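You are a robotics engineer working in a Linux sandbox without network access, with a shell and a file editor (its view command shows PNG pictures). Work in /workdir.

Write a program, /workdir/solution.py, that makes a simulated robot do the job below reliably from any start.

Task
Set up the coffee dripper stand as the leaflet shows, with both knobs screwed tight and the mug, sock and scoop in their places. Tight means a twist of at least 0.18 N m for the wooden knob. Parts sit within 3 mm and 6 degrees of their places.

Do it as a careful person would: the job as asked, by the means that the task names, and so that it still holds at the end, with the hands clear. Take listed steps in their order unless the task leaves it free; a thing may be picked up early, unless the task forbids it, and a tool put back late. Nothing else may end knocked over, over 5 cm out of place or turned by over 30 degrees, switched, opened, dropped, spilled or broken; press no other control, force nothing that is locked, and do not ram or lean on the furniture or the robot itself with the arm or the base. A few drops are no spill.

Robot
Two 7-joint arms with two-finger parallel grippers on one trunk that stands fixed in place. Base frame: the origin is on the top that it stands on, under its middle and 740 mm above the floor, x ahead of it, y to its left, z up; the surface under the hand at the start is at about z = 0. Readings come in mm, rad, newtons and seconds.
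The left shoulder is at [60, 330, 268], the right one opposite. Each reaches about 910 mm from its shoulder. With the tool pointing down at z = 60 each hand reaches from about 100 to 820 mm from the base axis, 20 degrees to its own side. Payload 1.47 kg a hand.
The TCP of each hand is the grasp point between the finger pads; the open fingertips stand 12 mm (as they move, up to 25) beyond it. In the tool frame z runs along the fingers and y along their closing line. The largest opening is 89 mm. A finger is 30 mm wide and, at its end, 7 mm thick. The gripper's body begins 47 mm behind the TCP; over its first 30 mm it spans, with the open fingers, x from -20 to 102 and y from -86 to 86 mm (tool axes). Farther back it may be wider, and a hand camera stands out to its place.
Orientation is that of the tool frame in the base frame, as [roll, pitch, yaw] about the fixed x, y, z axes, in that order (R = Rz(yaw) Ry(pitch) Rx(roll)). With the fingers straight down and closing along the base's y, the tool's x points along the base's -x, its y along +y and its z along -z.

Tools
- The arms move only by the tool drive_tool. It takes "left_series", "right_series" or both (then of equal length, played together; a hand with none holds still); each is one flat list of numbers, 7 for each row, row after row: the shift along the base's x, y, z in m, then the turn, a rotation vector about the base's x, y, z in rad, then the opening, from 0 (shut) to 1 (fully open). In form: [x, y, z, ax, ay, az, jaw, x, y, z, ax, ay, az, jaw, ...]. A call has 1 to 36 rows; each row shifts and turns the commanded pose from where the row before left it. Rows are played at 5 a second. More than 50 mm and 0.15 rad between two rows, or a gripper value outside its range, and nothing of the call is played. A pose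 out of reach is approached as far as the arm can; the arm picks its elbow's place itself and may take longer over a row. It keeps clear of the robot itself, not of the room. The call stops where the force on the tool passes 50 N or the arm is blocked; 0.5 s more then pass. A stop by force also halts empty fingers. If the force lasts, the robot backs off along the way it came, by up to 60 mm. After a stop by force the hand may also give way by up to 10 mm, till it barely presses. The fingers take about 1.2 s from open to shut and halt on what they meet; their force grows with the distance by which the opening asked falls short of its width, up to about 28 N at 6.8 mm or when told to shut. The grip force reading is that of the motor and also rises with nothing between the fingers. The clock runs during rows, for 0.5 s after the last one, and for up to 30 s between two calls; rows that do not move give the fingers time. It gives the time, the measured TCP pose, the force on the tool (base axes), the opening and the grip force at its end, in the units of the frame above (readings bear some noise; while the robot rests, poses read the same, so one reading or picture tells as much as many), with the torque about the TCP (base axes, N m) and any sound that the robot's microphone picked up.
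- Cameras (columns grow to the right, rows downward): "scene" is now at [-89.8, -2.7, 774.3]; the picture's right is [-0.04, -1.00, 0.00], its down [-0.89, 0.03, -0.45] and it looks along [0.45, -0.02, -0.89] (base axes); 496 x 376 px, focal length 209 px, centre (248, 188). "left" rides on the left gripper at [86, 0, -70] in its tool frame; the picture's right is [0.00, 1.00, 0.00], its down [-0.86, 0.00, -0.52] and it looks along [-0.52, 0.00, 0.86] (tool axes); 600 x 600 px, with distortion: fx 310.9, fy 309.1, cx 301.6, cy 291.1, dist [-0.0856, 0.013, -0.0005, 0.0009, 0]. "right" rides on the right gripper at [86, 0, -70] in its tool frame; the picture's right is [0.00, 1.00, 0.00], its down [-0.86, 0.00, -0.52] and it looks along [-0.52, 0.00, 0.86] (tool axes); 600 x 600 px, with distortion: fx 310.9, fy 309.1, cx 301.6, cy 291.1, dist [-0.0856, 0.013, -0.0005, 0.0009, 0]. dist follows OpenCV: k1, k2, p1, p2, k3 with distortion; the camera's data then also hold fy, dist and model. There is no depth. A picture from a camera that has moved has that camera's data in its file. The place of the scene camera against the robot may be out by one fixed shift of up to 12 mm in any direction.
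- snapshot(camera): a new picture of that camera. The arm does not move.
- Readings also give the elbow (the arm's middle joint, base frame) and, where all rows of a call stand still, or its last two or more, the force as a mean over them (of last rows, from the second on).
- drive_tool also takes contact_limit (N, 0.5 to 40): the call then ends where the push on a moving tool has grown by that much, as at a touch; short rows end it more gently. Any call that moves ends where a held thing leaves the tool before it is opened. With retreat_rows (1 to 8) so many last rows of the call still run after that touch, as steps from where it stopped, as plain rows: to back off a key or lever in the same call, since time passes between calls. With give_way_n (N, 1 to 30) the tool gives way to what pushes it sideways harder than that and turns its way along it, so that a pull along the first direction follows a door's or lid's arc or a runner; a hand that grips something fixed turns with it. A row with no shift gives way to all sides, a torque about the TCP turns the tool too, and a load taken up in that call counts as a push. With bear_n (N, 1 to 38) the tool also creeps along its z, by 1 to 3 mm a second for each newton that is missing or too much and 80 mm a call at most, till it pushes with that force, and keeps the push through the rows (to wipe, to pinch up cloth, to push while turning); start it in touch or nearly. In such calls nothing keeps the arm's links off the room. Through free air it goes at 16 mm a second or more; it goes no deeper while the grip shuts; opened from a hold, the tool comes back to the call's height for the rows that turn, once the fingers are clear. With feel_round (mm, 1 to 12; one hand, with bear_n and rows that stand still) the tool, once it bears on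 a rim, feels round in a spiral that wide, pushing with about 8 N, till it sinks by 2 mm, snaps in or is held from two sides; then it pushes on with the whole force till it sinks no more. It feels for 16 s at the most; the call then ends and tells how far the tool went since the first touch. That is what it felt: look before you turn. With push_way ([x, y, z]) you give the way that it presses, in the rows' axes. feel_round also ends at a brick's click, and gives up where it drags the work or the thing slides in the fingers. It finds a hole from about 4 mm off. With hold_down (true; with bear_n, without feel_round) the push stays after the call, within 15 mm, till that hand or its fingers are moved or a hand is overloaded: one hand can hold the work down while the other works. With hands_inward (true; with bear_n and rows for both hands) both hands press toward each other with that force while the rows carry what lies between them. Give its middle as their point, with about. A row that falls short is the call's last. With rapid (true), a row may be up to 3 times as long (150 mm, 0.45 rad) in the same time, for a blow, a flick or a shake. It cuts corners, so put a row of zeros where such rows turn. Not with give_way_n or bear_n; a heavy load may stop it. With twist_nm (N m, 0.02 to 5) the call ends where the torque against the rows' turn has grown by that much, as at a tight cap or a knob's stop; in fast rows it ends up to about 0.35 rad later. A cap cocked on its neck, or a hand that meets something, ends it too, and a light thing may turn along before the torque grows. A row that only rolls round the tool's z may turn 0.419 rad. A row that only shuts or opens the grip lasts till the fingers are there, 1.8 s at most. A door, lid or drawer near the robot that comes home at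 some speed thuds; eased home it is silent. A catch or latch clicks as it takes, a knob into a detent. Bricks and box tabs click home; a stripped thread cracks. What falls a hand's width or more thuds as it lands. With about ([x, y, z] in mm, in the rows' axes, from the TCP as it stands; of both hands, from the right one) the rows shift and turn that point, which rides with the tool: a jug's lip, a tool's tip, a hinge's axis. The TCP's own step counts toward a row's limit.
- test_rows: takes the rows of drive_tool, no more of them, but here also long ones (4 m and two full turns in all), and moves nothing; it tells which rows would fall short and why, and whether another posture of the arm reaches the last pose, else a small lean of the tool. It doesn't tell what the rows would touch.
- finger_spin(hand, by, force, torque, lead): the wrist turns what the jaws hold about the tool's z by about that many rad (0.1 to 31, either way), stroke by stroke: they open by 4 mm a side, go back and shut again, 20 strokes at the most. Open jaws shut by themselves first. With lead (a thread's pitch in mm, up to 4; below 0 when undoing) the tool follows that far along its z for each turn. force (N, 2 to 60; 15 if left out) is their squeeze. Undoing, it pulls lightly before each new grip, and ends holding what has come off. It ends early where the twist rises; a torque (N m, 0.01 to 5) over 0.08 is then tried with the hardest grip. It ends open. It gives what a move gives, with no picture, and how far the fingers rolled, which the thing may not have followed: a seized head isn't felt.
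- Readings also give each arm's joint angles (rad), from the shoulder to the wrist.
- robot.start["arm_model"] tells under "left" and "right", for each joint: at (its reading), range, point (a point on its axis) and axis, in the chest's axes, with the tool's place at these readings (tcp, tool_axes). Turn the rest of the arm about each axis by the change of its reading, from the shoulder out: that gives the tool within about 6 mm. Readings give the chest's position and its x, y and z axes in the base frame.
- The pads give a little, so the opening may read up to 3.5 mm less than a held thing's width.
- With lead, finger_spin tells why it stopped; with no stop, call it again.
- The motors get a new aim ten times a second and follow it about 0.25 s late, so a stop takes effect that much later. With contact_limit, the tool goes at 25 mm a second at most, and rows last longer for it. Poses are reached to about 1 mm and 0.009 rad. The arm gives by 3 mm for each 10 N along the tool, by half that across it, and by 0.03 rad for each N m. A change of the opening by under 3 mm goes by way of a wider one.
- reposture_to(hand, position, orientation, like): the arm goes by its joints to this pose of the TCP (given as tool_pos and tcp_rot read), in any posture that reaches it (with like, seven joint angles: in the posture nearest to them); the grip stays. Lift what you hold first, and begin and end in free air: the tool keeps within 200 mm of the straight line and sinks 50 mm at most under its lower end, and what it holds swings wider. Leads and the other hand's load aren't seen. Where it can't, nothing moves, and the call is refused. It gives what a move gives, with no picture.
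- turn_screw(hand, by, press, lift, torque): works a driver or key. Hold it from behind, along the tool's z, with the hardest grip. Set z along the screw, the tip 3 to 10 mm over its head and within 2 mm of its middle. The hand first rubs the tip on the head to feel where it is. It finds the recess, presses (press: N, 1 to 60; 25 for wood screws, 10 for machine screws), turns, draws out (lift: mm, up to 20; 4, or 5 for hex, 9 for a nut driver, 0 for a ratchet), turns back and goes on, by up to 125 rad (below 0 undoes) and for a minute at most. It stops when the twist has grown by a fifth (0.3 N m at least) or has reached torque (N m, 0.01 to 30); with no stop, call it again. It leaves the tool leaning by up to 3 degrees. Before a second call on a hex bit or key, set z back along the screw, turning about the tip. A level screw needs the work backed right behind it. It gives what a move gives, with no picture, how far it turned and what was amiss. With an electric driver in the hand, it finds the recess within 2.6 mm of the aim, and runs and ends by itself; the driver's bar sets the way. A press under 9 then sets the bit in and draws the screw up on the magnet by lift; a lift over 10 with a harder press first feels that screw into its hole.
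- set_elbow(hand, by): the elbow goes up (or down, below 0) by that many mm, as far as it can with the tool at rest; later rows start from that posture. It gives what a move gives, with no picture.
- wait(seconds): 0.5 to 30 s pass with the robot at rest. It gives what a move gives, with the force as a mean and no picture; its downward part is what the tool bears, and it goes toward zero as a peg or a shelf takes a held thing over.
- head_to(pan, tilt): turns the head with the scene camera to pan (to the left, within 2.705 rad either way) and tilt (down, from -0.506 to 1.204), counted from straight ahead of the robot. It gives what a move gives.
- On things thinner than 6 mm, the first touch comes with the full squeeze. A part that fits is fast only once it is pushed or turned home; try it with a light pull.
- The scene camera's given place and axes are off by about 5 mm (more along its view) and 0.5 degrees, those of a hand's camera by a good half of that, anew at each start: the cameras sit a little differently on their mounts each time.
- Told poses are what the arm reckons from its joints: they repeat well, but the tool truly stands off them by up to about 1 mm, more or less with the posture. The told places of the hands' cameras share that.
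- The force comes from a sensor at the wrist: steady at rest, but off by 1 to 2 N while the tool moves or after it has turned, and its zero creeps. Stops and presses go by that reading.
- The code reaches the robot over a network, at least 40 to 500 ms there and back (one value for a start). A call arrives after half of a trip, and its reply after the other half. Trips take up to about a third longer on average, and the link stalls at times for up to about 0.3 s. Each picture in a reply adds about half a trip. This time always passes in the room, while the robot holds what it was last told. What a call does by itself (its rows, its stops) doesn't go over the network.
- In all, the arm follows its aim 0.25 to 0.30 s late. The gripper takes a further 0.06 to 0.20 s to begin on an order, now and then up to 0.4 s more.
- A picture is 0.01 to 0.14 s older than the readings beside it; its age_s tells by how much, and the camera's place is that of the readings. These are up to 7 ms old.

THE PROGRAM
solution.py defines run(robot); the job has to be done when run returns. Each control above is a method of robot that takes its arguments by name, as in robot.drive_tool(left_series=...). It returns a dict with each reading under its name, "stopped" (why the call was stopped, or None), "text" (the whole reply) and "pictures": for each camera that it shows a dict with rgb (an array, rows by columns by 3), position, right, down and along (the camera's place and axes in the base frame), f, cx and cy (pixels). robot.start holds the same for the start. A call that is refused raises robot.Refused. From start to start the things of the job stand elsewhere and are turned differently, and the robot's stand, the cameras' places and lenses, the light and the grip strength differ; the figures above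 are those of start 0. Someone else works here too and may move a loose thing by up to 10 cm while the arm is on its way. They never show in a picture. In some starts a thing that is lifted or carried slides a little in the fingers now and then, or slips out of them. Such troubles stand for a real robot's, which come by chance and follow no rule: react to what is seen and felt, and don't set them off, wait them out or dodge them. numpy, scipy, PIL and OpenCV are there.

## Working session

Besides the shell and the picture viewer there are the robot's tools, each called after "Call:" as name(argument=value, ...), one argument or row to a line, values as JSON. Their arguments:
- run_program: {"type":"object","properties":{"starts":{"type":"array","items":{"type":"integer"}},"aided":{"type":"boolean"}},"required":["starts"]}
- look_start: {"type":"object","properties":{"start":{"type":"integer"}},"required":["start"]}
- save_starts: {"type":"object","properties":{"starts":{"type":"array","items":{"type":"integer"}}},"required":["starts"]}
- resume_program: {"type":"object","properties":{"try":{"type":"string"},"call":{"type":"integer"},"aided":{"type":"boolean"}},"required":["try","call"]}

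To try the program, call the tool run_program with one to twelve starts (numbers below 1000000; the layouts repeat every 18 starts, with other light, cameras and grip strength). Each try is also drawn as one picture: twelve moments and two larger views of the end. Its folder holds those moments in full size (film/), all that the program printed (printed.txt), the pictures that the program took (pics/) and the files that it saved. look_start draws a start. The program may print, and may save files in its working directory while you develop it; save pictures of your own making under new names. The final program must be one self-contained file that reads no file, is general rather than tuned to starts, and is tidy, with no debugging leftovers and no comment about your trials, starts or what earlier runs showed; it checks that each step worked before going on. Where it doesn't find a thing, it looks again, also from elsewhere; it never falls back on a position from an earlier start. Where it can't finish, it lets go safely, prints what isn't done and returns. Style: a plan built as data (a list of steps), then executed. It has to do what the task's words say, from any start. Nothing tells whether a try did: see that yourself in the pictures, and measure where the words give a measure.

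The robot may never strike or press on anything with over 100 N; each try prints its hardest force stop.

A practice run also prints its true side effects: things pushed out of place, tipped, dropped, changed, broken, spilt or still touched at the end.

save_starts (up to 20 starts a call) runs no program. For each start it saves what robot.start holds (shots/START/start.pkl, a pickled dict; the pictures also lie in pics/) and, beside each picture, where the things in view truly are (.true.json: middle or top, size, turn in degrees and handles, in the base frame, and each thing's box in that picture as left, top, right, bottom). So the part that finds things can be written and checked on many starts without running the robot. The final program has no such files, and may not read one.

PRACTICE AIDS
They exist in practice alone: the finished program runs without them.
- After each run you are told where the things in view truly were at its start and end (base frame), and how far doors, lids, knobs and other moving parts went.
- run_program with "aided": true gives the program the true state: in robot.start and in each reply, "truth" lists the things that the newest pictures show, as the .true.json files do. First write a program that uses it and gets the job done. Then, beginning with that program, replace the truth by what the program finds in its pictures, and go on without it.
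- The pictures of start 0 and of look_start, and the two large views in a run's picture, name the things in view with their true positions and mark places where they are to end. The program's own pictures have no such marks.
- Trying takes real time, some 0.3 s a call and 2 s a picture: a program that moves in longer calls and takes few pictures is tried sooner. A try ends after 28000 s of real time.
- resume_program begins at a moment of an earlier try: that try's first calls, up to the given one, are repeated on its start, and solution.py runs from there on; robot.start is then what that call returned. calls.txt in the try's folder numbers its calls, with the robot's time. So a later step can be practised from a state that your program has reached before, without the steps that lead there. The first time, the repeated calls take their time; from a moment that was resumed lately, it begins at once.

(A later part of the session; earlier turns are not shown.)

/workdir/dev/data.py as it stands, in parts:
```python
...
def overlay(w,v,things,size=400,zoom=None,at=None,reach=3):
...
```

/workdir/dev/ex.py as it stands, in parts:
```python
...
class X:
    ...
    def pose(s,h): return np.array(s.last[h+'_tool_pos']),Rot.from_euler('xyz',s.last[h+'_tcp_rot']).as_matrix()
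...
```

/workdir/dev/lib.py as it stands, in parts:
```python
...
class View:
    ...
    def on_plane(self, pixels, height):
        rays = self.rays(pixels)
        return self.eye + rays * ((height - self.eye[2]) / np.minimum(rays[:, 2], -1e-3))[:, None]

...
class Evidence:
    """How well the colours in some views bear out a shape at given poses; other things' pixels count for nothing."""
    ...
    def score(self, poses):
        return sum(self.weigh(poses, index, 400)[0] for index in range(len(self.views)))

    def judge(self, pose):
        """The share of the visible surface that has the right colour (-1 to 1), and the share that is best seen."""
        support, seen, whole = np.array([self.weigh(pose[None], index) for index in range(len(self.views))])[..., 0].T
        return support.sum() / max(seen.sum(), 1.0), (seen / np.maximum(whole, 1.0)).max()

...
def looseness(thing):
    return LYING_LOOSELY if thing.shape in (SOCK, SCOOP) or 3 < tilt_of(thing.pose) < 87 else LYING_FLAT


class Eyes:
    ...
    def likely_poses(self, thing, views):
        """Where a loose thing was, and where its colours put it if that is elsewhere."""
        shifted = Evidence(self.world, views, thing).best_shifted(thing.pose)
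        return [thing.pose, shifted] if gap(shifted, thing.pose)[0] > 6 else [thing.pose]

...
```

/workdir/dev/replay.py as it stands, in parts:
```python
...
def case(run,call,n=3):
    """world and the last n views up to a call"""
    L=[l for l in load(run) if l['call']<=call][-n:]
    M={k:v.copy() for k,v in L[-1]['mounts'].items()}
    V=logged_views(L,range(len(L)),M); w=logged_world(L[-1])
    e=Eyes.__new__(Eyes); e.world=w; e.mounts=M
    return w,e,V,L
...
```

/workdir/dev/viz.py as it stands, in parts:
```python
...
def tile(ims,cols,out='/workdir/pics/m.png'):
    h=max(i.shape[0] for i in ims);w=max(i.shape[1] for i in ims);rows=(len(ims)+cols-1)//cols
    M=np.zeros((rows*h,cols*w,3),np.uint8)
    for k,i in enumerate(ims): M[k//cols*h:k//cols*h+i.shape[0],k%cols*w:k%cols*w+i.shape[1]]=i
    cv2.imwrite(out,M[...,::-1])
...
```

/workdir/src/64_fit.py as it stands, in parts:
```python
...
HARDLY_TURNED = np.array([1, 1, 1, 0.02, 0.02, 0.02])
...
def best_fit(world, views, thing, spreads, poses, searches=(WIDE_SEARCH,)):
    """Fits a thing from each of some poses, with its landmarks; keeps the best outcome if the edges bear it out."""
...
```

```bash
cd /workdir; cat src/62_search.py; sed -n '/^def best_fit/,$p' src/64_fit.py; cat dev/replay.py
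```

```text
# -------------------------------------------------------------------------------------------------- finding things

def find_table(views, cell=PLANK / 16):
    """Pose of the table's top, from the edges and plank seams that the views show; the robot has the wall behind it."""
    ticks = np.arange(-140, 141) * cell
    plane = np.stack(np.broadcast_arrays(ticks[None, :], ticks[:, None], 0.0), -1)
    total, count = np.zeros(plane.shape[:2] + (5,), np.float32), np.zeros(plane.shape[:2] + (1,), np.float32)
    for view in views:
        pixels = view.project(plane)
        known = cv2.erode(view.sample((~view.hidden).astype(np.float32), pixels), np.ones((5, 5))) > 0.99
        smooth = cv2.medianBlur(view.tones, 5)
        tones = view.sample(smooth, pixels)[..., [WARMTH, BRIGHTNESS]] * np.float32((3, 1))
        seams = np.clip((view.tones - smooth)[..., BRIGHTNESS], 0, 0.08) * view.like("grey")
        seams = view.sample(cv2.dilate(seams, np.ones((3, 3))), pixels)
        total += np.dstack([*np.gradient(cv2.GaussianBlur(tones, (0, 0), 0.8), axis=(1, 0)), seams]) * known[..., None]
        count += known[..., None]
    slopes, seams = np.split(total / np.maximum(count, 1), [4], axis=2)
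    slopes, seams = slopes / (norm(slopes, axis=2, keepdims=True) + 0.05), seams[..., 0] / 0.08
    half_x, half_y = np.round(TABLE_HALF / cell).astype(int)
    best = (-np.inf, None)
    for yaw in range(180):
        frame, spin = turn(2, yaw), cv2.getRotationMatrix2D((140, 140), yaw, 1.0)
        turned, lines = (cv2.warpAffine(image, spin, seams.shape) for image in (slopes, seams))
        along, across = (np.hypot(*(turned[..., c] * frame[0, k] + turned[..., c + 2] * frame[1, k] for c in (0, 1)))
                         for k in (0, 1))
        lines = lines - (np.roll(lines, 3, 0) + np.roll(lines, -3, 0)) / 2
        sides, lines = (cv2.blur(image, (2 * half_x + 1, 1)) * half_x for image in (across - along, lines))
        ends = cv2.blur(along - across, (1, 2 * half_y + 1)) * half_y
        score = sum(np.roll(sides, k * half_y, 0) + np.roll(ends, k * half_x, 1) for k in (1, -1))
        score += sum(np.roll(lines, 16 * k, 0) for k in range(-2, 3))
        for foot in apply(inverse(frame), list(SHOULDER.values())):
            score[:, np.abs(ticks - foot[0]) > TABLE_HALF[0] - 30] = -np.inf
            score[np.abs(ticks - foot[1]) > TABLE_HALF[1] - 30] = -np.inf
        row, column = np.unravel_index(score.argmax(), score.shape)
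        if score[row, column] > best[0]:
            best = (score[row, column], frame @ shift(ticks[column], ticks[row]))
    return best[1] @ turn(2, 180 * (best[1][0, 1] > 0))


def covered(view, things):
    """Mask of the pixels that the robot or these things take up."""
    mask = np.zeros(view.size[::-1], np.uint8)
    for thing in things:
        for solid in thing.shape.solids:
            view.fill(mask, apply(view.pose_of(thing), solid.corners))
    grow = 2 * int(view.focal[0] / 110) + 1
    return (cv2.dilate(mask, np.ones((grow, grow), np.uint8)) > 0) | view.hidden


class Evidence:
    """How well the colours in some views bear out a shape at given poses; other things' pixels count for nothing."""

    def __init__(self, world, views, thing):
        self.world, self.views, self.shape = world, views, thing.shape
        self.palette = sorted(set(self.shape.colours))
        self.dot_layer = np.array([self.palette.index(colour) for colour in self.shape.dot_colours])
        self.maps, self.free = [], []
        for view in views:
            others = [other for other in world.located() if other is not thing and not (
                thing.shape is SOCK and other.shape is BEAKER)]
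            free = ~covered(view, others)
            against = 0.35 + 0.65 * view.like("grey")
            layers = [(view.like(colour) - (1 - view.like(colour)) * against) * free for colour in self.palette]
            self.maps.append(np.pad(np.array(layers, np.float32), ((0, 0), (1, 1), (1, 1))))
            self.free.append(np.pad(free, 1))

    def weigh(self, poses, index, count=None):
        """For each pose, in one view: the pixels for it less those against it, the pixels seen, and all of its pixels."""
        view, shape, dots = self.views[index], self.shape, slice(count)
        rotations = np.swapaxes(poses[:, :3, :3], 1, 2)
        points = shape.dots[dots] @ rotations + poses[:, None, :3, 3]
        facing = np.einsum("pnj,pnj->pn", shape.normals[dots] @ rotations, view.eye - points)
        weight = np.maximum(facing, 0) * view.focal[0] ** 2 / np.maximum(view.depth(points), 100) ** 3
        weight *= shape.dot_area * len(shape.dots) / points.shape[1]
        column, row = np.moveaxis(np.clip(view.project(points) + 1.5, 0, view.size + 1).astype(int), 2, 0)
        return ((weight * self.maps[index][self.dot_layer[dots], row, column]).sum(1),
                (weight * self.free[index][row, column]).sum(1), weight.sum(1))

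    def score(self, poses):
        return sum(self.weigh(poses, index, 400)[0] for index in range(len(self.views)))

    def judge(self, pose):
        """The share of the visible surface that has the right colour (-1 to 1), and the share that is best seen."""
        support, seen, whole = np.array([self.weigh(pose[None], index) for index in range(len(self.views))])[..., 0].T
        return support.sum() / max(seen.sum(), 1.0), (seen / np.maximum(whole, 1.0)).max()

    def seeds(self, index, rest, spacing):
        """Places on the table near which a view shows the shape's colours."""
        view = self.views[index]
        shown = cv2.morphologyEx(np.uint8(self.maps[index].max(0)[1:-1, 1:-1] > 0.3), cv2.MORPH_OPEN, np.ones((3, 3)))
        rows, columns = np.nonzero(shown[::2, ::2])
        if not len(rows):
            return np.zeros((0, 2))
        points = view.on_plane(np.c_[columns, rows] * 2.0, apply(rest, self.shape.centre)[2])
        cells = np.unique(np.round(points[self.world.inside_table(points) > -10, :2] / spacing), axis=0)
        reach = int(min(0.4 * self.shape.radius, 32) / spacing)
        around = np.array(list(itertools.product(range(-reach, reach + 1), repeat=2)))
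        places = np.unique((cells[:, None] + around).reshape(-1, 2), axis=0) * spacing
        return places[self.world.inside_table(np.c_[places, np.zeros(len(places))]) > 0.3 * self.shape.radius - 20]

    def best_poses(self, rests, first=0):
        """For each way of lying, the pose on the table that fits best, with its score; tries the views from `first` on."""
        random, found = np.random.default_rng(2), []
        spacing = float(np.clip(self.shape.radius / 10, 5, 20))
        for rest in rests:
            centred = shift(*-apply(rest, self.shape.centre)[:2]) @ rest
            round_ = self.shape.spins and abs(rest[2, 2]) > 0.99
            yaws = [0.0] if round_ else np.radians(np.arange(0, 360, 15 if self.shape.radius < 80 else 10))
            tries = []
            for index in range(first, len(self.views)):
                places = np.array([(x, y, yaw) for x, y in self.seeds(index, rest, spacing) for yaw in yaws])
                if len(places):
                    scores = np.concatenate([self.weigh(laid(part, centred), index, 70)[0]
                                             for part in np.array_split(places, len(places) // 3000 + 1)])
                    tries += distinct(places[np.argsort(-scores)[:600]], self.shape.radius)
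            if not tries:
                continue
            tries = np.array(tries)
            for size in (1.0, 0.7, 0.5, 0.3, 0.2, 0.1):
                moves = random.normal(0, 1, (len(tries), 30, 3)) * size * (spacing, spacing, 0.2 * (not round_))
                moves[:, 0] = 0
                moved = tries[:, None] + moves
                scores = self.score(laid(moved.reshape(-1, 3), centred)).reshape(len(tries), -1)
                order = np.argsort(-scores.max(1))[:max(3, len(tries) * 2 // 3)]
                tries = moved[order, scores[order].argmax(1)]
            found.append((scores.max(), laid(tries[:1], centred)[0]))
        return sorted(found, key=lambda entry: -entry[0])

    def best_shifted(self, pose):
        """A pose, shifted over the table to where it fits best within a hand's width."""
        for ticks in (np.arange(-112, 113, 8), np.arange(-8, 9, 2)):
            poses = laid(np.array([(x, y, 0.0) for x in ticks for y in ticks]), pose)
            pose = poses[self.score(poses).argmax()]
        return pose

    def best_propped(self, poses):
        """The pose near some others that fits best, if the thing may be raised and tilted in any way."""
        random, centre, tries = np.random.default_rng(2), shift(*self.shape.centre), np.array(poses)
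        for size in (1.0, 1.0, 0.8, 0.6, 0.45, 0.3, 0.2, 0.13, 0.08):
            twists = random.normal(0, size, (600, 6)) * (16, 16, 16, 0.25, 0.25, 0.1)
            moves = np.array([centre @ from_twist(twist) @ inverse(centre) for twist in twists])
            tries = np.r_[tries, tries[random.integers(len(tries), size=len(moves))] @ moves]
            tries[:, 2, 3] = np.maximum(tries[:, 2, 3], -(tries[:, 2, :3] @ self.shape.corners.T).min(1))
            tries = tries[np.argsort(-self.score(tries))[:15]]
        return tries[0]


class SheetEvidence(Evidence):
    """The leaflet is large, flat and often close to a camera, so its pixels are counted along their rays.

    It stands with its back to the wall; all pixels count against a pose in which it does not.
    """

    def weigh(self, poses, index, count=None):
        view, sheets = self.views[index], poses @ SHEET
        pixels = evenly_spread(6 * (count or 600))[:, :2] * (view.size - 1)
        column, row = (pixels + 1.5).astype(int).T
        eye = np.einsum("pj,pjk->pk", view.eye - sheets[:, :3, 3], sheets[:, :3, :3])[:, None]
        rays = view.rays(pixels) @ sheets[:, :3, :3]
        t = -eye[..., 1:2] / np.where(np.abs(rays[..., 1:2]) < 1e-6, 1e-6, rays[..., 1:2])
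        weight = ((np.abs(eye + t * rays)[..., ::2] < SHEET_HALF) & (t > 0)).all(-1) * view.size.prod() / len(pixels)
        seen, backed = weight @ self.free[index][row, column], poses[:, :3, 1] @ self.world.table[:3, 1] > 0.75
        return np.where(backed, weight @ self.maps[index][0, row, column], -seen), seen, weight.sum(1)


def laid(places, rest):
    """Poses from rows of (x, y, yaw)."""
    poses = np.tile(np.eye(4), (len(places), 1, 1))
    poses[:, :3, :3], poses[:, :2, 3] = axis_rotation(2, places[:, 2]), places[:, :2]
    return poses @ rest


def distinct(places, radius, count=6):
    """The first few of the rows (x, y, yaw) that are not near one another."""
    kept = []
    while len(places) and len(kept) < count:
        kept.append(places[0])
        turned = np.abs(np.angle(np.exp(1j * (places[:, 2] - places[0, 2]))))
        places = places[(norm(places[:, :2] - places[0, :2], axis=1) > 0.4 * radius) | (turned > 0.7)]
    return kept
def best_fit(world, views, thing, spreads, poses, searches=(WIDE_SEARCH,)):
    """Fits a thing from each of some poses, with its landmarks; keeps the best outcome if the edges bear it out."""
    def state():
        return [(part, part.pose) for part in spreads], [(view, view.own) for view in views]

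    def restore(parts, twists):
        for part, pose in parts:
            world.put(part, pose)
        for view, view.own in twists:
            view.update()

    first, outcomes = state(), []
    for pose, reaches in itertools.product(poses, searches):
        world.put(thing, pose)
        outcomes.append((fit(world, views, spreads, reaches)[thing], state()))
        restore(*first)
    support, best = max(outcomes, key=lambda outcome: (outcome[0].confirms, outcome[0].merit + 3 * (outcome is outcomes[0])))
    if support.confirms:
        restore(*best)
    return support
from data import *
def case(run,call,n=3):
    """world and the last n views up to a call"""
    L=[l for l in load(run) if l['call']<=call][-n:]
    M={k:v.copy() for k,v in L[-1]['mounts'].items()}
    V=logged_views(L,range(len(L)),M); w=logged_world(L[-1])
    e=Eyes.__new__(Eyes); e.world=w; e.mounts=M
    return w,e,V,L
def truth(L,name):
    return next((t for l in L[::-1] for t in l['truth'] or [] if name in t['name']),None)
```

```bash
cd /workdir; sed -n '1,/^def best_fit/p' src/64_fit.py; cat > /tmp/t2.py <<'E'
import sys; sys.path.insert(0,'/workdir/dev')
from replay import *
w,e,V,L=case('030_start181',201,1); th=w['post B']; p0=th.pose
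ev=Evidence(w,V,th); ims=[]
for p in e.likely_poses(th,V):
    th.pose=p0; s=best_fit(w,V,th,{th:looseness(th)*HARDLY_TURNED},[p]); print(th.centre,s.share,s.count,s.merit,ev.score(th.pose[None]),ev.judge(th.pose))
    ims.append(overlay(w,V[0],[th],600,1,V[0].on_plane(np.array([[300.,300]]),0)[0]))
tile(ims,2)
E
cd dev; export OMP_NUM_THREADS=1 OPENBLAS_NUM_THREADS=1; python3 /tmp/t2.py
```

```text
# ------------------------------------------------------------------------------------------- measuring by the edges

def spread(sideways, upward, tilt, yaw):
    """How far a pose may be off, in mm and degrees, as six standard deviations in base axes (if held: tool axes)."""
    return np.array([sideways, sideways, upward, *np.radians((tilt, tilt, yaw))])


LYING_FLAT, LYING_LOOSELY, PROPPED = spread(20, 0.05, 0.03, 20), spread(20, 3, 6, 20), spread(10, 10, 10, 10)
SEATED, STANDING_FAST, FLAT_AND_FAST = spread(2, 2, 2, 6), spread(1.5, 0.4, 0.4, 2), spread(1.5, 0.03, 0.02, 2)
PLAY_IN_SEAT = {MUG: spread(2, 0.1, 0.05, 6), SCOOP: spread(0.15, 2, 2, 6)}
HARDLY_TURNED = np.array([1, 1, 1, 0.02, 0.02, 0.02])
HELD = np.array([3, 1.2, 3, *np.radians((1.2, 3, 1.5))])
DEPTH_UNSEEN = np.array([1, 1, 0.02, 1, 1, 1])
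MOUNT_SPREAD, VIEW_SPREAD = spread(2, 2, 0.25, 0.25), spread(0.6, 0.6, 0.12, 0.12)
WIDE_SEARCH, NARROW_SEARCH = (14, 10, 7, 4, 3, 2.5), (5, 3.5, 2.5, 2.5)


@dataclass
class Support:
    """The share of a thing's visible outline that lies on an edge, and the number of points that were tried."""
    share: float
    count: int

    @property
    def merit(self):
        return self.count * (self.share - 0.45)

    @property
    def confirms(self):
        return self.share >= 0.5 and self.count >= 15

    @property
    def denies(self):
        return self.share < 0.35 and self.count >= 30


def sight_blocked(world, view, thing, points):
    """Which points near a thing's outline are hidden by something else, or lie against something of its colour."""
    rays = points - view.eye
    distance, blocked = norm(rays, axis=1), np.zeros(len(points), bool)
    for other in world.located():
        pose = view.pose_of(other)
        near = norm(np.cross(apply(pose, other.shape.centre) - view.eye, rays), axis=1) < other.shape.radius * distance
        if other is not thing and near.any():
            hit = other.shape.first_hit(apply(inverse(pose), view.eye), rays[near] @ pose[:3, :3])
            alike = other.shape.colours[0] == thing.shape.colours[0]
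            blocked[near] |= hit < (np.inf if alike else 1 - 4 / distance[near])
    column, row = np.clip(view.project(points).round().astype(int), 0, view.size - 1).T
    behind = np.flatnonzero(view.hidden[row, column] & ~blocked)
    for pose, solid in view.robot if len(behind) else ():
        enter, leave = solid.crossing(apply(inverse(pose), view.eye), rays[behind] @ pose[:3, :3])
        blocked[behind] |= (enter < leave) & (leave > 0) & (enter < 1.01)
    return blocked


def outline(world, view, thing):
    """Points on the edges of a thing that a view shows, in the thing's frame, with their outward steps and colours."""
    shape, pose = thing.shape, view.pose_of(thing)
    eye = apply(inverse(pose), view.eye)
    shown = np.flatnonzero((shape.edge_faces @ np.r_[eye, 1]).prod(1) < 0)
    starts, ends = np.swapaxes(shape.edge_ends[shown], 0, 1)
    middles = (starts + ends) / 2 - eye
    counts = norm(np.cross(ends - starts, middles), axis=1) / (middles ** 2).sum(1) * view.focal[0] / 2.5
    marks = np.arange(0.5, counts.sum(), max(1.0, counts.sum() / 500))
    which = np.searchsorted(np.cumsum(counts), marks)
    edge, along = shown[which], (ends - starts)[which]
    points = starts[which] + along * ((np.cumsum(counts)[which] - marks) / counts[which])[:, None]
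    outward = unit(np.cross(along, points - eye))
    outward *= (np.sign((outward * shape.edge_away[edge]).sum(1)) * norm(points - eye, axis=1) / view.focal[0])[:, None]
    hit = shape.first_hit(eye, points + outward - eye)
    keep = np.where(shape.edge_is_rim[edge], hit > 1 - 1.5 / norm(points - eye, axis=1), np.isinf(hit))
    keep &= view.frames(view.project(apply(pose, points)), 6)
    for hole in shape.holes:
        keep &= shape.edge_is_rim[edge] | ~hole.contains(points)
    for side in (2.5, -2.5):
        keep[keep] = ~sight_blocked(world, view, thing, apply(pose, (points + side * outward)[keep]))
    return points[keep], outward[keep], shape.edge_colours[edge][keep]


def edge_offsets(view, pixels, normals, colours, reach):
    """How far outward along each normal the picture shows the edge of that colour, and how clearly (0 to 1)."""
    offsets = np.arange(-reach - 4, reach + 4.1, 0.5)
    lines = pixels[:, None] + offsets[:, None] * normals[:, None]
    sideways = normals[:, None, ::-1] * (1, -1)
    rgb = sum(view.sample(view.rgb, lines + k * sideways) for k in (-1, 0, 1)) / 3
    like = np.zeros(lines.shape[:2])
    for colour in set(colours):
        like[colours == colour] = view.sample(view.like(colour), lines[colours == colour])
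    slope = ndimage.gaussian_filter1d(rgb, 1.5, axis=1, order=1)
    slope = norm(slope - 0.6 * slope.mean(2, keepdims=True), axis=2)
    contrast = slope / (ndimage.uniform_filter1d(rgb.mean(2), 7, axis=1) + 20)
    like = ndimage.uniform_filter1d(like, 4, axis=1)
    middle, before, after = slope[:, 8:-8], slope[:, 7:-9], slope[:, 9:-7]
    clarity = (contrast / (contrast + 0.025))[:, 8:-8] * (0.25 + 0.75 * like[:, 4:-12]) * (1 - 0.4 * like[:, 13:-3])
    clarity *= (middle >= before) & (middle > after)
    best = np.arange(len(pixels)), (clarity * (1 - 0.35 * (offsets[8:-8] / reach) ** 2)).argmax(1)
    bend = np.minimum(before[best] + after[best] - 2 * middle[best], -1e-6)
    return offsets[8:-8][best[1]] + 0.25 * np.clip((before[best] - after[best]) / bend, -1, 1), clarity[best]


def edge_equations(world, view, thing, reach):
    """Misses in pixels, their clarity, and how they change with a twist of the thing and with one of the camera."""
    local, outward, colours = outline(world, view, thing)
    if len(local) < 5:
        return None
    pose = view.pose_of(thing)
    points = apply(pose, local)
    pixels = view.project(points)
    jacobian = np.stack([view.project(points + 0.1 * axis) - pixels for axis in (X, Y, Z)], 2) * 10
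    outward = outward @ pose[:3, :3].T
    along = np.einsum("nij,nj->ni", jacobian, np.cross(outward, points - view.eye))
    normals = unit(along[:, ::-1] * (1, -1))
    normals *= np.sign(np.einsum("ni,nij,nj->n", normals, jacobian, outward))[:, None]
    misses, clarity = edge_offsets(view, pixels, normals, colours, reach)
    gain = np.einsum("ni,nij->nj", normals, jacobian)
    by_thing = np.c_[gain @ pose[:3, :3], np.cross(local - thing.pivot, gain @ pose[:3, :3])]
    by_camera = -np.c_[gain @ view.pose[:3, :3], np.cross(points - view.eye, gain) @ view.pose[:3, :3]]
    return misses, clarity, by_thing, by_camera


def fit(world, views, spreads, reaches=WIDE_SEARCH, calibrate=False):
    """Moves things, and a little the cameras, until their outlines lie on the edges in the views.

    spreads maps each thing, the base first, to how far its pose may be off. Gives each thing's support.
    """
    cameras = sorted({view.camera for view in views}) if calibrate else []
    slots = {key: np.arange(6) + 6 * index for index, key in enumerate([*spreads, *views, *cameras])}
    state, prior = np.zeros(6 * len(slots)), np.zeros((6 * len(slots),) * 2)
    first_poses = {thing: thing.pose @ shift(*thing.pivot) for thing in spreads}
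    for thing, deviations in spreads.items():
        whiten = np.kron(np.eye(2), (thing.in_tool if thing.holder else thing.pose)[:3, :3]) / deviations[:, None]
        roll_unseen = np.diag([0, 0, 0, 0, 0, 1e8 * (thing.shape.spins or thing.shape is POST)])
        prior[np.ix_(slots[thing], slots[thing])] = whiten.T @ whiten + roll_unseen
    for view in views:
        state[slots[view]], prior[slots[view], slots[view]] = view.own, VIEW_SPREAD ** -2
        if calibrate:
            state[slots[view.camera]], prior[slots[view.camera], slots[view.camera]] = view.mount, MOUNT_SPREAD ** -2
    for reach in reaches:
        rows, misses, clarity, owners = [np.zeros((0, len(state)))], [], [], []
        for view, thing in itertools.product(views, spreads):
            found = edge_equations(world, view, thing, reach)
            if found:
                rows.append(np.zeros((len(found[0]), len(state))))
                rows[-1][:, slots[thing]], rows[-1][:, slots[view]] = found[2:]
                if calibrate:
                    rows[-1][:, slots[view.camera]] = found[3]
                misses, clarity, owners = misses + list(found[0]), clarity + list(found[1]), owners + [thing] * len(found[0])
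        rows, misses, clarity, step = np.concatenate(rows), np.array(misses), np.array(clarity), np.zeros(len(state))
        for scale in np.geomspace(reach / 2, max(reach / 6, 0.5), 4):
            weights = np.clip(3 * clarity - 0.3, 0, 1) / (1 + ((misses - rows @ step) / scale) ** 2) ** 1.5 / max(scale, 0.8) ** 2
            step = np.linalg.solve(rows.T * weights @ rows + prior, rows.T @ (weights * misses) - prior @ state)
        state = state + step
        for thing, pose in first_poses.items():
            world.put(thing, pose @ from_twist(state[slots[thing]]) @ shift(*-thing.pivot))
        for view in views:
            view.own = state[slots[view]]
            if calibrate:
                view.mount[:] = state[slots[view.camera]]
            view.update()
    on_edge = (np.abs(misses - rows @ step) < 1.2) & (clarity > 0.15)
    return {thing: Support(on_edge[own].sum() / max(own.sum(), 1), own.sum())
            for thing in spreads for own in [np.array([owner is thing for owner in owners], bool)]}


def best_fit(world, views, thing, spreads, poses, searches=(WIDE_SEARCH,)):
[128.16 -24.98  10.01] 0.6218905472636815 201 34.54999999999999 [3043.93] (np.float64(0.24109531553699268), np.float64(0.84902276459909))
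[ 204.84 -106.57   10.01] 0.841025641025641 195 76.25 [4650.91] (np.float64(0.6063669614379285), np.float64(0.4044722416974721))
```

View /workdir/pics/m.png

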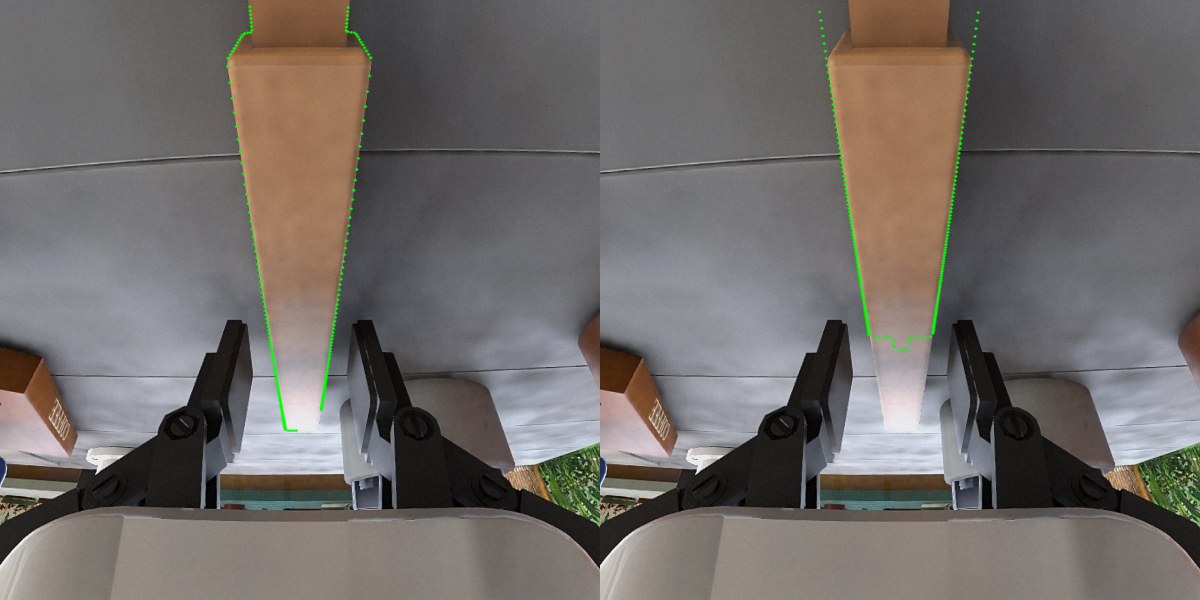

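```bash
cd /workdir; grep -n -E "DROP|SHOVE|TROUBLE|leg|loose post" runs/030_start192/trace.txt | sed -n 1,34p | cut -c1-150; echo; for s in 185 187 188 191 194 183; do echo "-- $s"; grep -E -A7 "DROP knob" runs/030_start$s/trace.txt | grep -E "DROP|loose|leg|FIND" | cut -c1-150 | head -9; done
```

```text
4:  22   35    loose post A 6 0.83/266 belief [183.  -70.9  10. ] -179/90 true [186.0, -66.0, 10.0] 89/90
5:  22   35    loose post B 6 0.92/333 belief [251.3 -21.9  10. ] -174/90 true [254.0, -18.0, 10.0] 94/90
16:  45  116   leg mug ('right', True, np.float64(3.8)) cpu 0
27:  78  171    loose post A 1 0.98/242 belief [187.  -66.9  10. ] -180/90 true [186.0, -66.0, 10.0] 89/90
28:  80  173    loose post B 1 0.98/246 belief [254.7 -18.5  10. ] -0/90 true [254.0, -18.0, 10.0] 94/90
29:  80  173   leg post A ('left', True, np.float64(7.0)) cpu 0
30:  80  173   leg post B ('left', True, np.float64(4.5)) cpu 0
31:  80  173   leg post B ('left', True, np.float64(5.1)) cpu 0
32:  80  173   leg post A ('left', True, np.float64(4.4)) cpu 0
33:  80  173   leg post A ('left', True, np.float64(7.3)) cpu 1
34:  80  173   leg post B ('left', True, np.float64(4.3)) cpu 0
35:  80  173   leg post B ('left', True, np.float64(5.3)) cpu 0
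36:  80  173   leg post A ('left', True, np.float64(4.3)) cpu 0
38:  82  180    loose post A 1 0.98/247 belief [254.6 -18.5  10. ] 0/90 true [254.0, -18.0, 10.0] 94/90
39:  82  180   leg post A ('left', True, np.float64(5.1)) cpu 0
43:  95  202    DROP post A [163.  65. 121.]
44:  97  206   TROUBLE the post A slipped out of the fingers
46:  99  208    loose post A 1 1.00/191 belief [146.9 -33.   10. ] -176/90 true [146.0, -34.0, 10.0] 92/90
47: 101  212    loose post A 1 1.00/159 belief [145.5 -33.6  10. ] -174/90 true [146.0, -34.0, 10.0] 92/90
48: 101  212   leg post A None cpu 1
49: 101  212    SHOVE post A
50: 101  212   TROUBLE no way was found to carry the post A
52: 103  216    loose post A 1 0.99/161 belief [145.4 -33.8  10. ] -175/90 true [146.0, -34.0, 10.0] 92/90
53: 103  216   leg post A None cpu 1
54: 103  216    SHOVE post A
55: 103  216   TROUBLE no way was found to carry the post A
57: 105  220    loose post A 1 0.99/159 belief [145.6 -33.7  10. ] -174/90 true [146.0, -34.0, 10.0] 92/90
58: 105  220   leg post A None cpu 1
59: 105  220    SHOVE post A
60: 105  220   TROUBLE no way was found to carry the post A
62: 107  223    loose post A 1 1.00/161 belief [145.5 -33.7  10. ] -175/90 true [146.0, -34.0, 10.0] 92/90
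63: 107  223   leg post A None cpu 1
64: 107  223    SHOVE post A
65: 107  223   TROUBLE no way was found to carry the post A

-- 185
 245  602    DROP knob A [513. 244.  86.]
 249  609    loose knob A 1 0.54/74 belief [484.  164.1  12.5] 0/0 true [487.0, 166.0, 14.0] -21/90
 252  616    loose knob A 1 0.39/83 belief [484.  164.1  12.5] 0/0 true [487.0, 166.0, 14.0] -21/90
 252  616    FIND AGAIN knob A
 252  616    loose knob A 1 0.68/74 belief [485.6 165.5  13.7] 162/90 true [487.0, 166.0, 14.0] -21/90
 254  621    loose knob A 1 0.82/61 belief [484.7 163.6  13.7] 161/90 true [487.0, 166.0, 14.0] -21/90
-- 187
 282  664    DROP knob A [405. 187. 151.]
 286  672    loose knob A 1 0.54/85 belief [335.5 123.   12.5] 0/0 true [336.0, 121.0, 13.0] 37/180
 288  676    loose knob A 1 0.62/65 belief [338.  123.3  12.5] 0/0 true [336.0, 121.0, 13.0] 37/180
 288  676   leg knob A ('right', True, np.float64(4.4)) cpu 0
-- 188
 241  524    DROP knob A [431. 116.  91.]
 245  531    loose knob A 1 0.59/79 belief [413.3  86.7  12.5] -0/0 true [414.0, 88.0, 13.0] 51/180
 247  536    loose knob A 1 0.57/80 belief [412.1  88.2  12.5] -0/0 true [414.0, 88.0, 13.0] 51/180
 247  536   leg knob A ('left', True, np.float64(4.3)) cpu 0
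-- 191
 461 1040    DROP knob B [585.  98. 225.]
 465 1048    loose knob B 1 0.49/85 belief [585.4  98.4  12.5] 0/0 true [622.0, 72.0, 14.0] 72/90
 465 1048    FIND AGAIN knob B
 465 1048    loose knob B 1 0.68/71 belief [623.2  71.7  13.7] -107/90 true [622.0, 72.0, 14.0] 72/90
 467 1052    loose knob B 1 0.51/82 belief [624.3  69.5  13.7] -109/90 true [622.0, 72.0, 14.0] 72/90
 471 1060    FIND AGAIN knob B
-- 194
 380  727    DROP knob A [ 59. 185. 107.]
 384  734    loose knob A 1 0.51/84 belief [ 55.6 201.6  12.5] -0/0 true [57.0, 199.0, 13.0] 31/180
 389  745    FIND AGAIN knob A
 389  745    loose knob A 3 0.94/180 belief [ 56.1 200.3  12.5] -180/180 true [57.0, 199.0, 13.0] 31/180
 389  745   leg knob A None cpu 1
-- 183
1119 1641    DROP knob B [791. 243. 146.]
1123 1647    loose knob B 1 0.66/70 belief [783.8 342.6  12.5] 0/0 true [784.0, 344.0, 15.0] 48/119
1126 1653    loose knob B 1 0.30/80 belief [783.8 342.6  12.5] 0/0 true [784.0, 344.0, 15.0] 48/119
1126 1653    FIND AGAIN knob B
1126 1653    loose knob B 1 0.65/62 belief [785.1 343.3  13.7] 20/90 true [784.0, 344.0, 15.0] 48/119
1129 1659    loose knob B 1 0.53/59 belief [783.1 343.4  13.7] 7/90 true [784.0, 344.0, 15.0] 48/119
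```

```bash
cd /workdir; sed -n '/^class Mover/,$p' src/40_world.py | head -90; sed -n '/^def tip_reach/,/^def robot_bodies/p' src/20_arm.py | head -70
```

```text
class Mover:
    """Measures the room around one arm, with its fingers at some opening and perhaps a load in them.

    A clearance is what is left after the safety margins, so anything from zero up is fine. `seating` leaves the load
    itself out, for moves that end in touch; `alone` assumes that the other arm will have made way; `fence` keeps the
    tool that far inside the table's outline.
    """

    def __init__(self, world, hand, opening, load=None, in_tool=None, slack=0.0, seating=False, alone=False, fence=-np.inf):
        self.world, self.hand, self.slack, self.fence = world, hand, slack, fence
        groups = [palm_balls(opening) + (0, 0, 0, 4), finger_balls(opening) + (0, 0, 0, 0.5)]
        if load and not seating:
            groups.append(np.c_[apply(in_tool, load.shape.balls[:, :3]), load.shape.balls[:, 3] + 20 * (not load.width)])
        self.balls = np.concatenate(groups) + (0, 0, 0, slack)
        poses = {**world.last_seen, **world.poses()}
        self.obstacles = [(inverse(pose), apply(pose, thing.shape.centre), thing.shape.radius, thing.shape, 2.0)
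                          for thing, pose in poses.items() if thing is not load and thing.shape is not LEAFLET]
        self.obstacles += [(np.eye(4), solid.frame[:3, 3], solid.radius, solid, 3.0) for solid in TRUNK]
        leaflet = world["leaflet"].pose
        if leaflet is not None:
            self.obstacles += [(inverse(leaflet), apply(leaflet, solid.frame[:3, 3]), solid.radius, solid, 10.0)
                               for solid in LEAFLET.solids + LEAFLET_PROP]
        self.other_arm = None if alone else world.swept(OTHER[hand], [None, *world.booked[OTHER[hand]]])

    def room(self, points, radii, berth=2.0, floor=True):
        """Least clearance of each set of balls, points (n, balls, 3), to all that is not this arm.

        berth is the margin to the berths round the columns.
        """
        wall = TABLE_HALF[1] + WALL_BEHIND_TABLE - (points - self.world.table[:3, 3]) @ self.world.table[:3, 1]
        left = np.min([CEILING - points[..., 2], wall] + [points[..., 2] - self.world.floor] * floor, axis=0)
        left = np.minimum(left - radii, FAR).ravel()
        flat, needed = points.reshape(-1, 3), np.tile(radii, len(points))
        obstacles = self.obstacles + [(np.eye(4), solid.frame[:3, 3], solid.radius, solid, berth) for solid in BERTHS]
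        near = cdist([o[1] for o in obstacles], flat) - needed < np.array([[o[2] + o[4] + FAR] for o in obstacles])
        for (to_local, _, _, body, margin), rows in zip(obstacles, near):
            if rows.any():
                left[rows] = np.minimum(left[rows], body.distance(apply(to_local, flat[rows])) - needed[rows] - margin)
        if self.other_arm is not None:
            left = np.minimum(left, (cdist(flat, self.other_arm[:, :3]) - self.other_arm[:, 3]).min(1) - needed - 6)
        return left.reshape(len(points), -1).min(1)

    def hand_points(self, positions, rotations):
        return self.balls[:, :3] @ np.swapaxes(rotations, 1, 2) + positions[:, None]

    def hand_room(self, poses):
        poses = np.asarray(poses)
        return self.room(self.hand_points(poses[:, :3, 3], poses[:, :3, :3]), self.balls[:, 3])

    def arm_room(self, joints):
        """Least clearance of the arm in each of some postures; those that the robot does not take as told have none."""
        centres, radii, positions, rotations = link_balls(self.hand, joints)
        points = np.concatenate([centres, self.hand_points(positions, rotations)], 1)
        needed = np.r_[radii + 10 + self.slack / 2, self.balls[:, 3]]
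        own = norm(points[:, OUTER_START:, None] - centres[:, None, :UPPER_COUNT + 1], axis=-1)
        own = (own - needed[OUTER_START:, None] - radii[:UPPER_COUNT + 1]).min((1, 2))
        elbow_up = np.maximum(arm_frames(self.hand, joints)[1]["elbow"][:, 2] - positions[:, 2] - 40,
                              300 * (0.3 - np.abs(swivel(self.hand, joints))))
        unbarred = [np.abs(joints - barred) @ JOINT_LEVER / 10 - 30 for barred in self.world.barred[self.hand]]
        upper, lower, hand = slice(UPPER_COUNT), slice(UPPER_COUNT, LINK_COUNT), slice(LINK_COUNT, None)
        return np.min([own, elbow_up, *unbarred, self.world.inside_table(positions) - self.fence,
                       self.room(points[:, upper], needed[upper], -np.inf, floor=False),
                       self.room(points[:, lower], needed[lower], -14.0), self.room(points[:, hand], needed[hand])], axis=0)

    def ranked_postures(self, pose):
        """The postures that reach a pose with room to spare, the most comfortable first, and their costs."""
        joints = postures(self.hand, pose, 120)
        cost = (0.5 * swivel(self.hand, joints) ** 2 + 4 * np.maximum(0.4 - limit_margin(joints), 0)
                + 3 * np.maximum(0.25 - np.abs(joints[:, 1]), 0) + np.clip(0.6 - 2 * joints[:, 5], 0, 1.2)
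                + 0.12 * (joints[:, [2, 4]] ** 2).sum(1)
                + np.abs(joints - self.world.joints[self.hand]) @ JOINT_LEVER / 12000)
        joints, cost = joints[cost < 5], cost[cost < 5]
        if not len(joints):
            return joints, cost
        room = self.arm_room(joints)
        cost = cost + (FAR - room) / 80
        order = [i for i in np.argsort(cost) if room[i] >= 0]
        return joints[order], cost[order]

    def straight_way(self, joints, pose):
        """The posture in which the arm ends a straight move of the tool, if that is free and smooth."""
        way = follow(self.hand, joints, [pose])
        smooth = way is not None and limit_margin(way).min() > 0.1 and np.abs(np.diff(way, axis=0)).max() < 0.17
        return way[-1] if smooth and self.arm_room(way[1:]).min() >= 0 else None

    def free_way(self, joints, tools):
        """The postures at as many of some tool poses, in a row, as the arm can pass and still draw back from."""
        passed = [joints]
        for tool in tools:
            way = follow(self.hand, passed[-1], [tool])
def tip_reach(opening):
    """How far the fingertips stand beyond the TCP; the fingers swing forward as they shut."""
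    return 25.1 - 62 + np.sqrt(62 ** 2 - ((opening - 14) / 2) ** 2)


def link_outset(opening):
    """Place (y, z) of the outer corner of a finger's linkage."""
    return np.interp(opening, (0, 44, 89), (46, 62, 78)), np.interp(opening, (0, 44, 89), (-40, -50, -70))


def finger_balls(opening):
    tip, half = tip_reach(opening), opening / 2
    balls = [ball_row((-12.5, side * (half + y), tip - z), (12.5, side * (half + y), tip - z), count, radius)
             for side in (1, -1) for y, z, radius, count in ((3.5, 3.5, 3.5, 4), (8, 15, 5, 3), (8, 28, 5, 3))]
    return np.concatenate(balls)


def palm_balls(opening):
    tip, half = tip_reach(opening), opening / 2
    y, z = link_outset(opening)
    balls = [(0, 0, -165, 46), (0, -42, -167, 14), (0, 42, -167, 14), (-45, 0, -92, 22), (-45, 0, -112, 22),
             (94, 0, -84, 23), (62, 0, -107, 12)]
    for side in (1, -1):
        balls += [(8, side * (half + 9), tip - 45, 12), (-8, side * (half + 9), tip - 45, 12), (0, side * y, z, 12),
                  (0, side * (y + half + 9) / 2, (z + tip - 45) / 2, 12), (0, side * 34, -68, 27),
                  (0, side * 24, -100, 34), (0, side * 14, -135, 40)]
    return np.array(balls + [(0, 0, -70, 26)], float)


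def hand_solids(opening):
    """The gripper in its tool frame, drawn a little large: what it hides from a camera."""
    tip, half = tip_reach(opening), opening / 2
    y, z = link_outset(opening)
    solids = [Solid([(i * dx, j * dy, dz) for dx, dy, dz in ((22, 56, -47), (40, 50, -160), (40, 40, -200))
                     for i in (1, -1) for j in (1, -1)]), box((-60, -30), (-19, 19), (-124, -80))]
    for side in (1, -1):
        solids += [box((-17.5, 17.5), (side * (half - 1), side * (half + 8.5)), (tip - 14, tip + 1.5)),
                   box((-17.5, 17.5), (side * (half - 1), side * (half + 15)), (tip - 48, tip - 9)),
                   Solid([(x, side * yy, zz) for x in (-17, 17) for yy, zz in (
                       (half + 3, tip - 38), (half + 21, tip - 40), (y + 9, z), (45, -98), (half / 2, -50))])]
    return solids


CAMERA_HOUSING = [box((72, 116), (-19, 19), (-105, -64)), rod((35, 0, -125), (85, 0, -92), 8, 6)]


def link_balls(hand, joints):
    """Centres (..., n, 3) and radii of the balls that cover an arm, with the tool's place and orientation."""
    links, points = arm_frames(hand, joints)
    centres, radii = [], []
    for joint, origin, balls in LINK_BALLS:
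        balls = np.array(balls, float)
        local = balls[:, :3] * (1, SIDE[hand], 1)
        centres.append(local @ np.swapaxes(links[joint], -1, -2) + points[origin][..., None, :])
        radii.append(balls[:, 3])
    return np.concatenate(centres, -2), np.concatenate(radii), points["tcp"], links[6] @ TOOL_FLIP
```

```bash
cd /workdir; sed -n '/^class World/,/^class Mover/p' src/40_world.py | head -110; cat dev/ed.py; grep -n "def lathe" -A8 src/10_geometry.py;  grep -n "def ring" -A6 src/10_geometry.py
```

```text
class World:
    """The program's belief: the table (x along it, y toward the wall), the things, and the state of both arms.

    `booked` lists postures that an arm is about to take, and that the other arm has to leave free, and `barred` those
    in which it was stopped by something unseen. While a thing is missing, the arms keep off where it was `last_seen`.
    """

    def __init__(self):
        self.table, self.floor, self.shaken = None, 0.0, False
        self.things = [Thing(name, shape) for name, shape in (
            ("leaflet", LEAFLET), ("base", BASE), ("top", TOP), ("post A", POST), ("post B", POST), ("mug", MUG),
            ("beaker", BEAKER), ("sock", SOCK), ("block", BLOCK), ("scoop", SCOOP), ("knob A", KNOB),
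            ("knob B", KNOB))]
        self.joints, self.tool, self.opening = {}, {}, {}
        self.booked, self.barred, self.last_seen = {hand: [] for hand in HANDS}, {hand: [] for hand in HANDS}, {}

    def __getitem__(self, name):
        return next(thing for thing in self.things if thing.name == name)

    def located(self):
        return [thing for thing in self.things if thing.pose is not None]

    def poses(self):
        return {thing: thing.pose for thing in self.located()}

    def load_of(self, hand):
        return next((thing for thing in self.things if thing.holder == hand), None)

    def frame(self):
        """The base and what stands on it to carry the other parts."""
        return [thing for thing in self.located()
                if thing.shape is BASE or thing.seat is not None and thing.shape in (POST, TOP)]

    def put(self, thing, pose):
        """Records a thing's pose; what sits on the base follows the base."""
        thing.pose = pose
        if thing.holder:
            thing.in_tool = inverse(self.tool[thing.holder]) @ pose
        elif thing.seat is not None:
            thing.seat = inverse(self["base"].pose) @ pose
        elif thing.shape is BASE:
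            for part in self.things:
                if part.seat is not None:
                    part.pose = pose @ part.seat

    @contextmanager
    def supposing(self):
        """Lets poses and seats be changed for a while, to think ahead."""
        record = [(thing, thing.pose, thing.seat) for thing in self.things]
        try:
            yield
        finally:
            for thing, pose, seat in record:
                thing.pose, thing.seat = pose, seat

    @contextmanager
    def keeping_above(self, height):
        """Keeps the hands and forearms high for a while, since there may be things that have not been found."""
        self.floor = height
        try:
            yield
        finally:
            self.floor = 0.0

    def forget(self, thing):
        """Records that it is not known where a thing is, nor what sits on it."""
        riders = [part for part in self.things if part.seat is not None] if thing.shape is BASE else []
        for part in (thing, *riders):
            part.pose = None
        thing.seat = None

    def drop(self, thing):
        """Records that a thing has fallen, for a first guess straight down, and may have shaken the stand."""
        rest, self.shaken = thing.shape.rests[0], True
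        thing.holder, thing.pose = None, shift(*(thing.centre - apply(rest, thing.shape.centre))[:2]) @ rest

    def inside_table(self, points):
        """How far points lie inside the table's outline; negative beyond it."""
        return (TABLE_HALF - np.abs(apply(inverse(self.table), points)[..., :2])).min(-1)

    def arm_balls(self, hand, joints=None):
        """Rows of (x, y, z, radius) that cover an arm and its gripper, as it stands or in another posture."""
        centres, radii, position, rotation = link_balls(hand, self.joints[hand] if joints is None else joints)
        gripper = np.r_[palm_balls(self.opening[hand]), finger_balls(self.opening[hand])]
        return np.r_[np.c_[centres, radii], np.c_[gripper[:, :3] @ rotation.T + position, gripper[:, 3]]]

    def swept(self, hand, path):
        return np.concatenate([self.arm_balls(hand, joints) for joints in path])


def ball_gaps(balls, others):
    """How far each of some balls is from the nearest of the others."""
    return (cdist(balls[:, :3], others[:, :3]) - others[:, 3] - balls[:, 3:]).min(1)


class Mover:
def sub(f,a,b):
    p='/workdir/'+(f if '/' in f else 'src/'+f); s=open(p).read(); assert s.count(a)==1,(f,a,s.count(a)); open(p,'w').write(s.replace(a,b))
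def cut(f,a,b,new=''):
    p='/workdir/'+(f if '/' in f else 'src/'+f); s=open(p).read(); assert s.count(a)==1,(f,a,s.count(a)); i=s.index(a); j=s.index(b,i+1); open(p,'w').write(s[:i]+new+s[j:])
211:def lathe(profile, frame=np.eye(4), count=32):
212-    """A turned piece; the profile lists (radius, height)."""
213-    return Solid(np.concatenate([ring(r, z, count=count) for r, z in profile]), frame, round_=True)
214-
215-
216-def rod(start, end, radius, count=12):
217-    start, end = np.array(start, float), np.array(end, float)
218-    along = Rotation.align_vectors([unit(end - start)], [Z])[0].as_matrix()
219-    return lathe([(radius, 0), (radius, norm(end - start))], make_pose(start, along), count)
194:def ring(radius, z, x=0.0, y=0.0, count=32):
195-    a = np.arange(count) * 2 * np.pi / count
196-    return np.c_[x + radius * np.cos(a), y + radius * np.sin(a), np.full(count, float(z))]
197-
198-
199-def square(half, z, x=0.0, y=0.0):
200-    return np.array([[x + half * i, y + half * j, z] for i, j in ((1, 1), (-1, 1), (-1, -1), (1, -1))], float)
```

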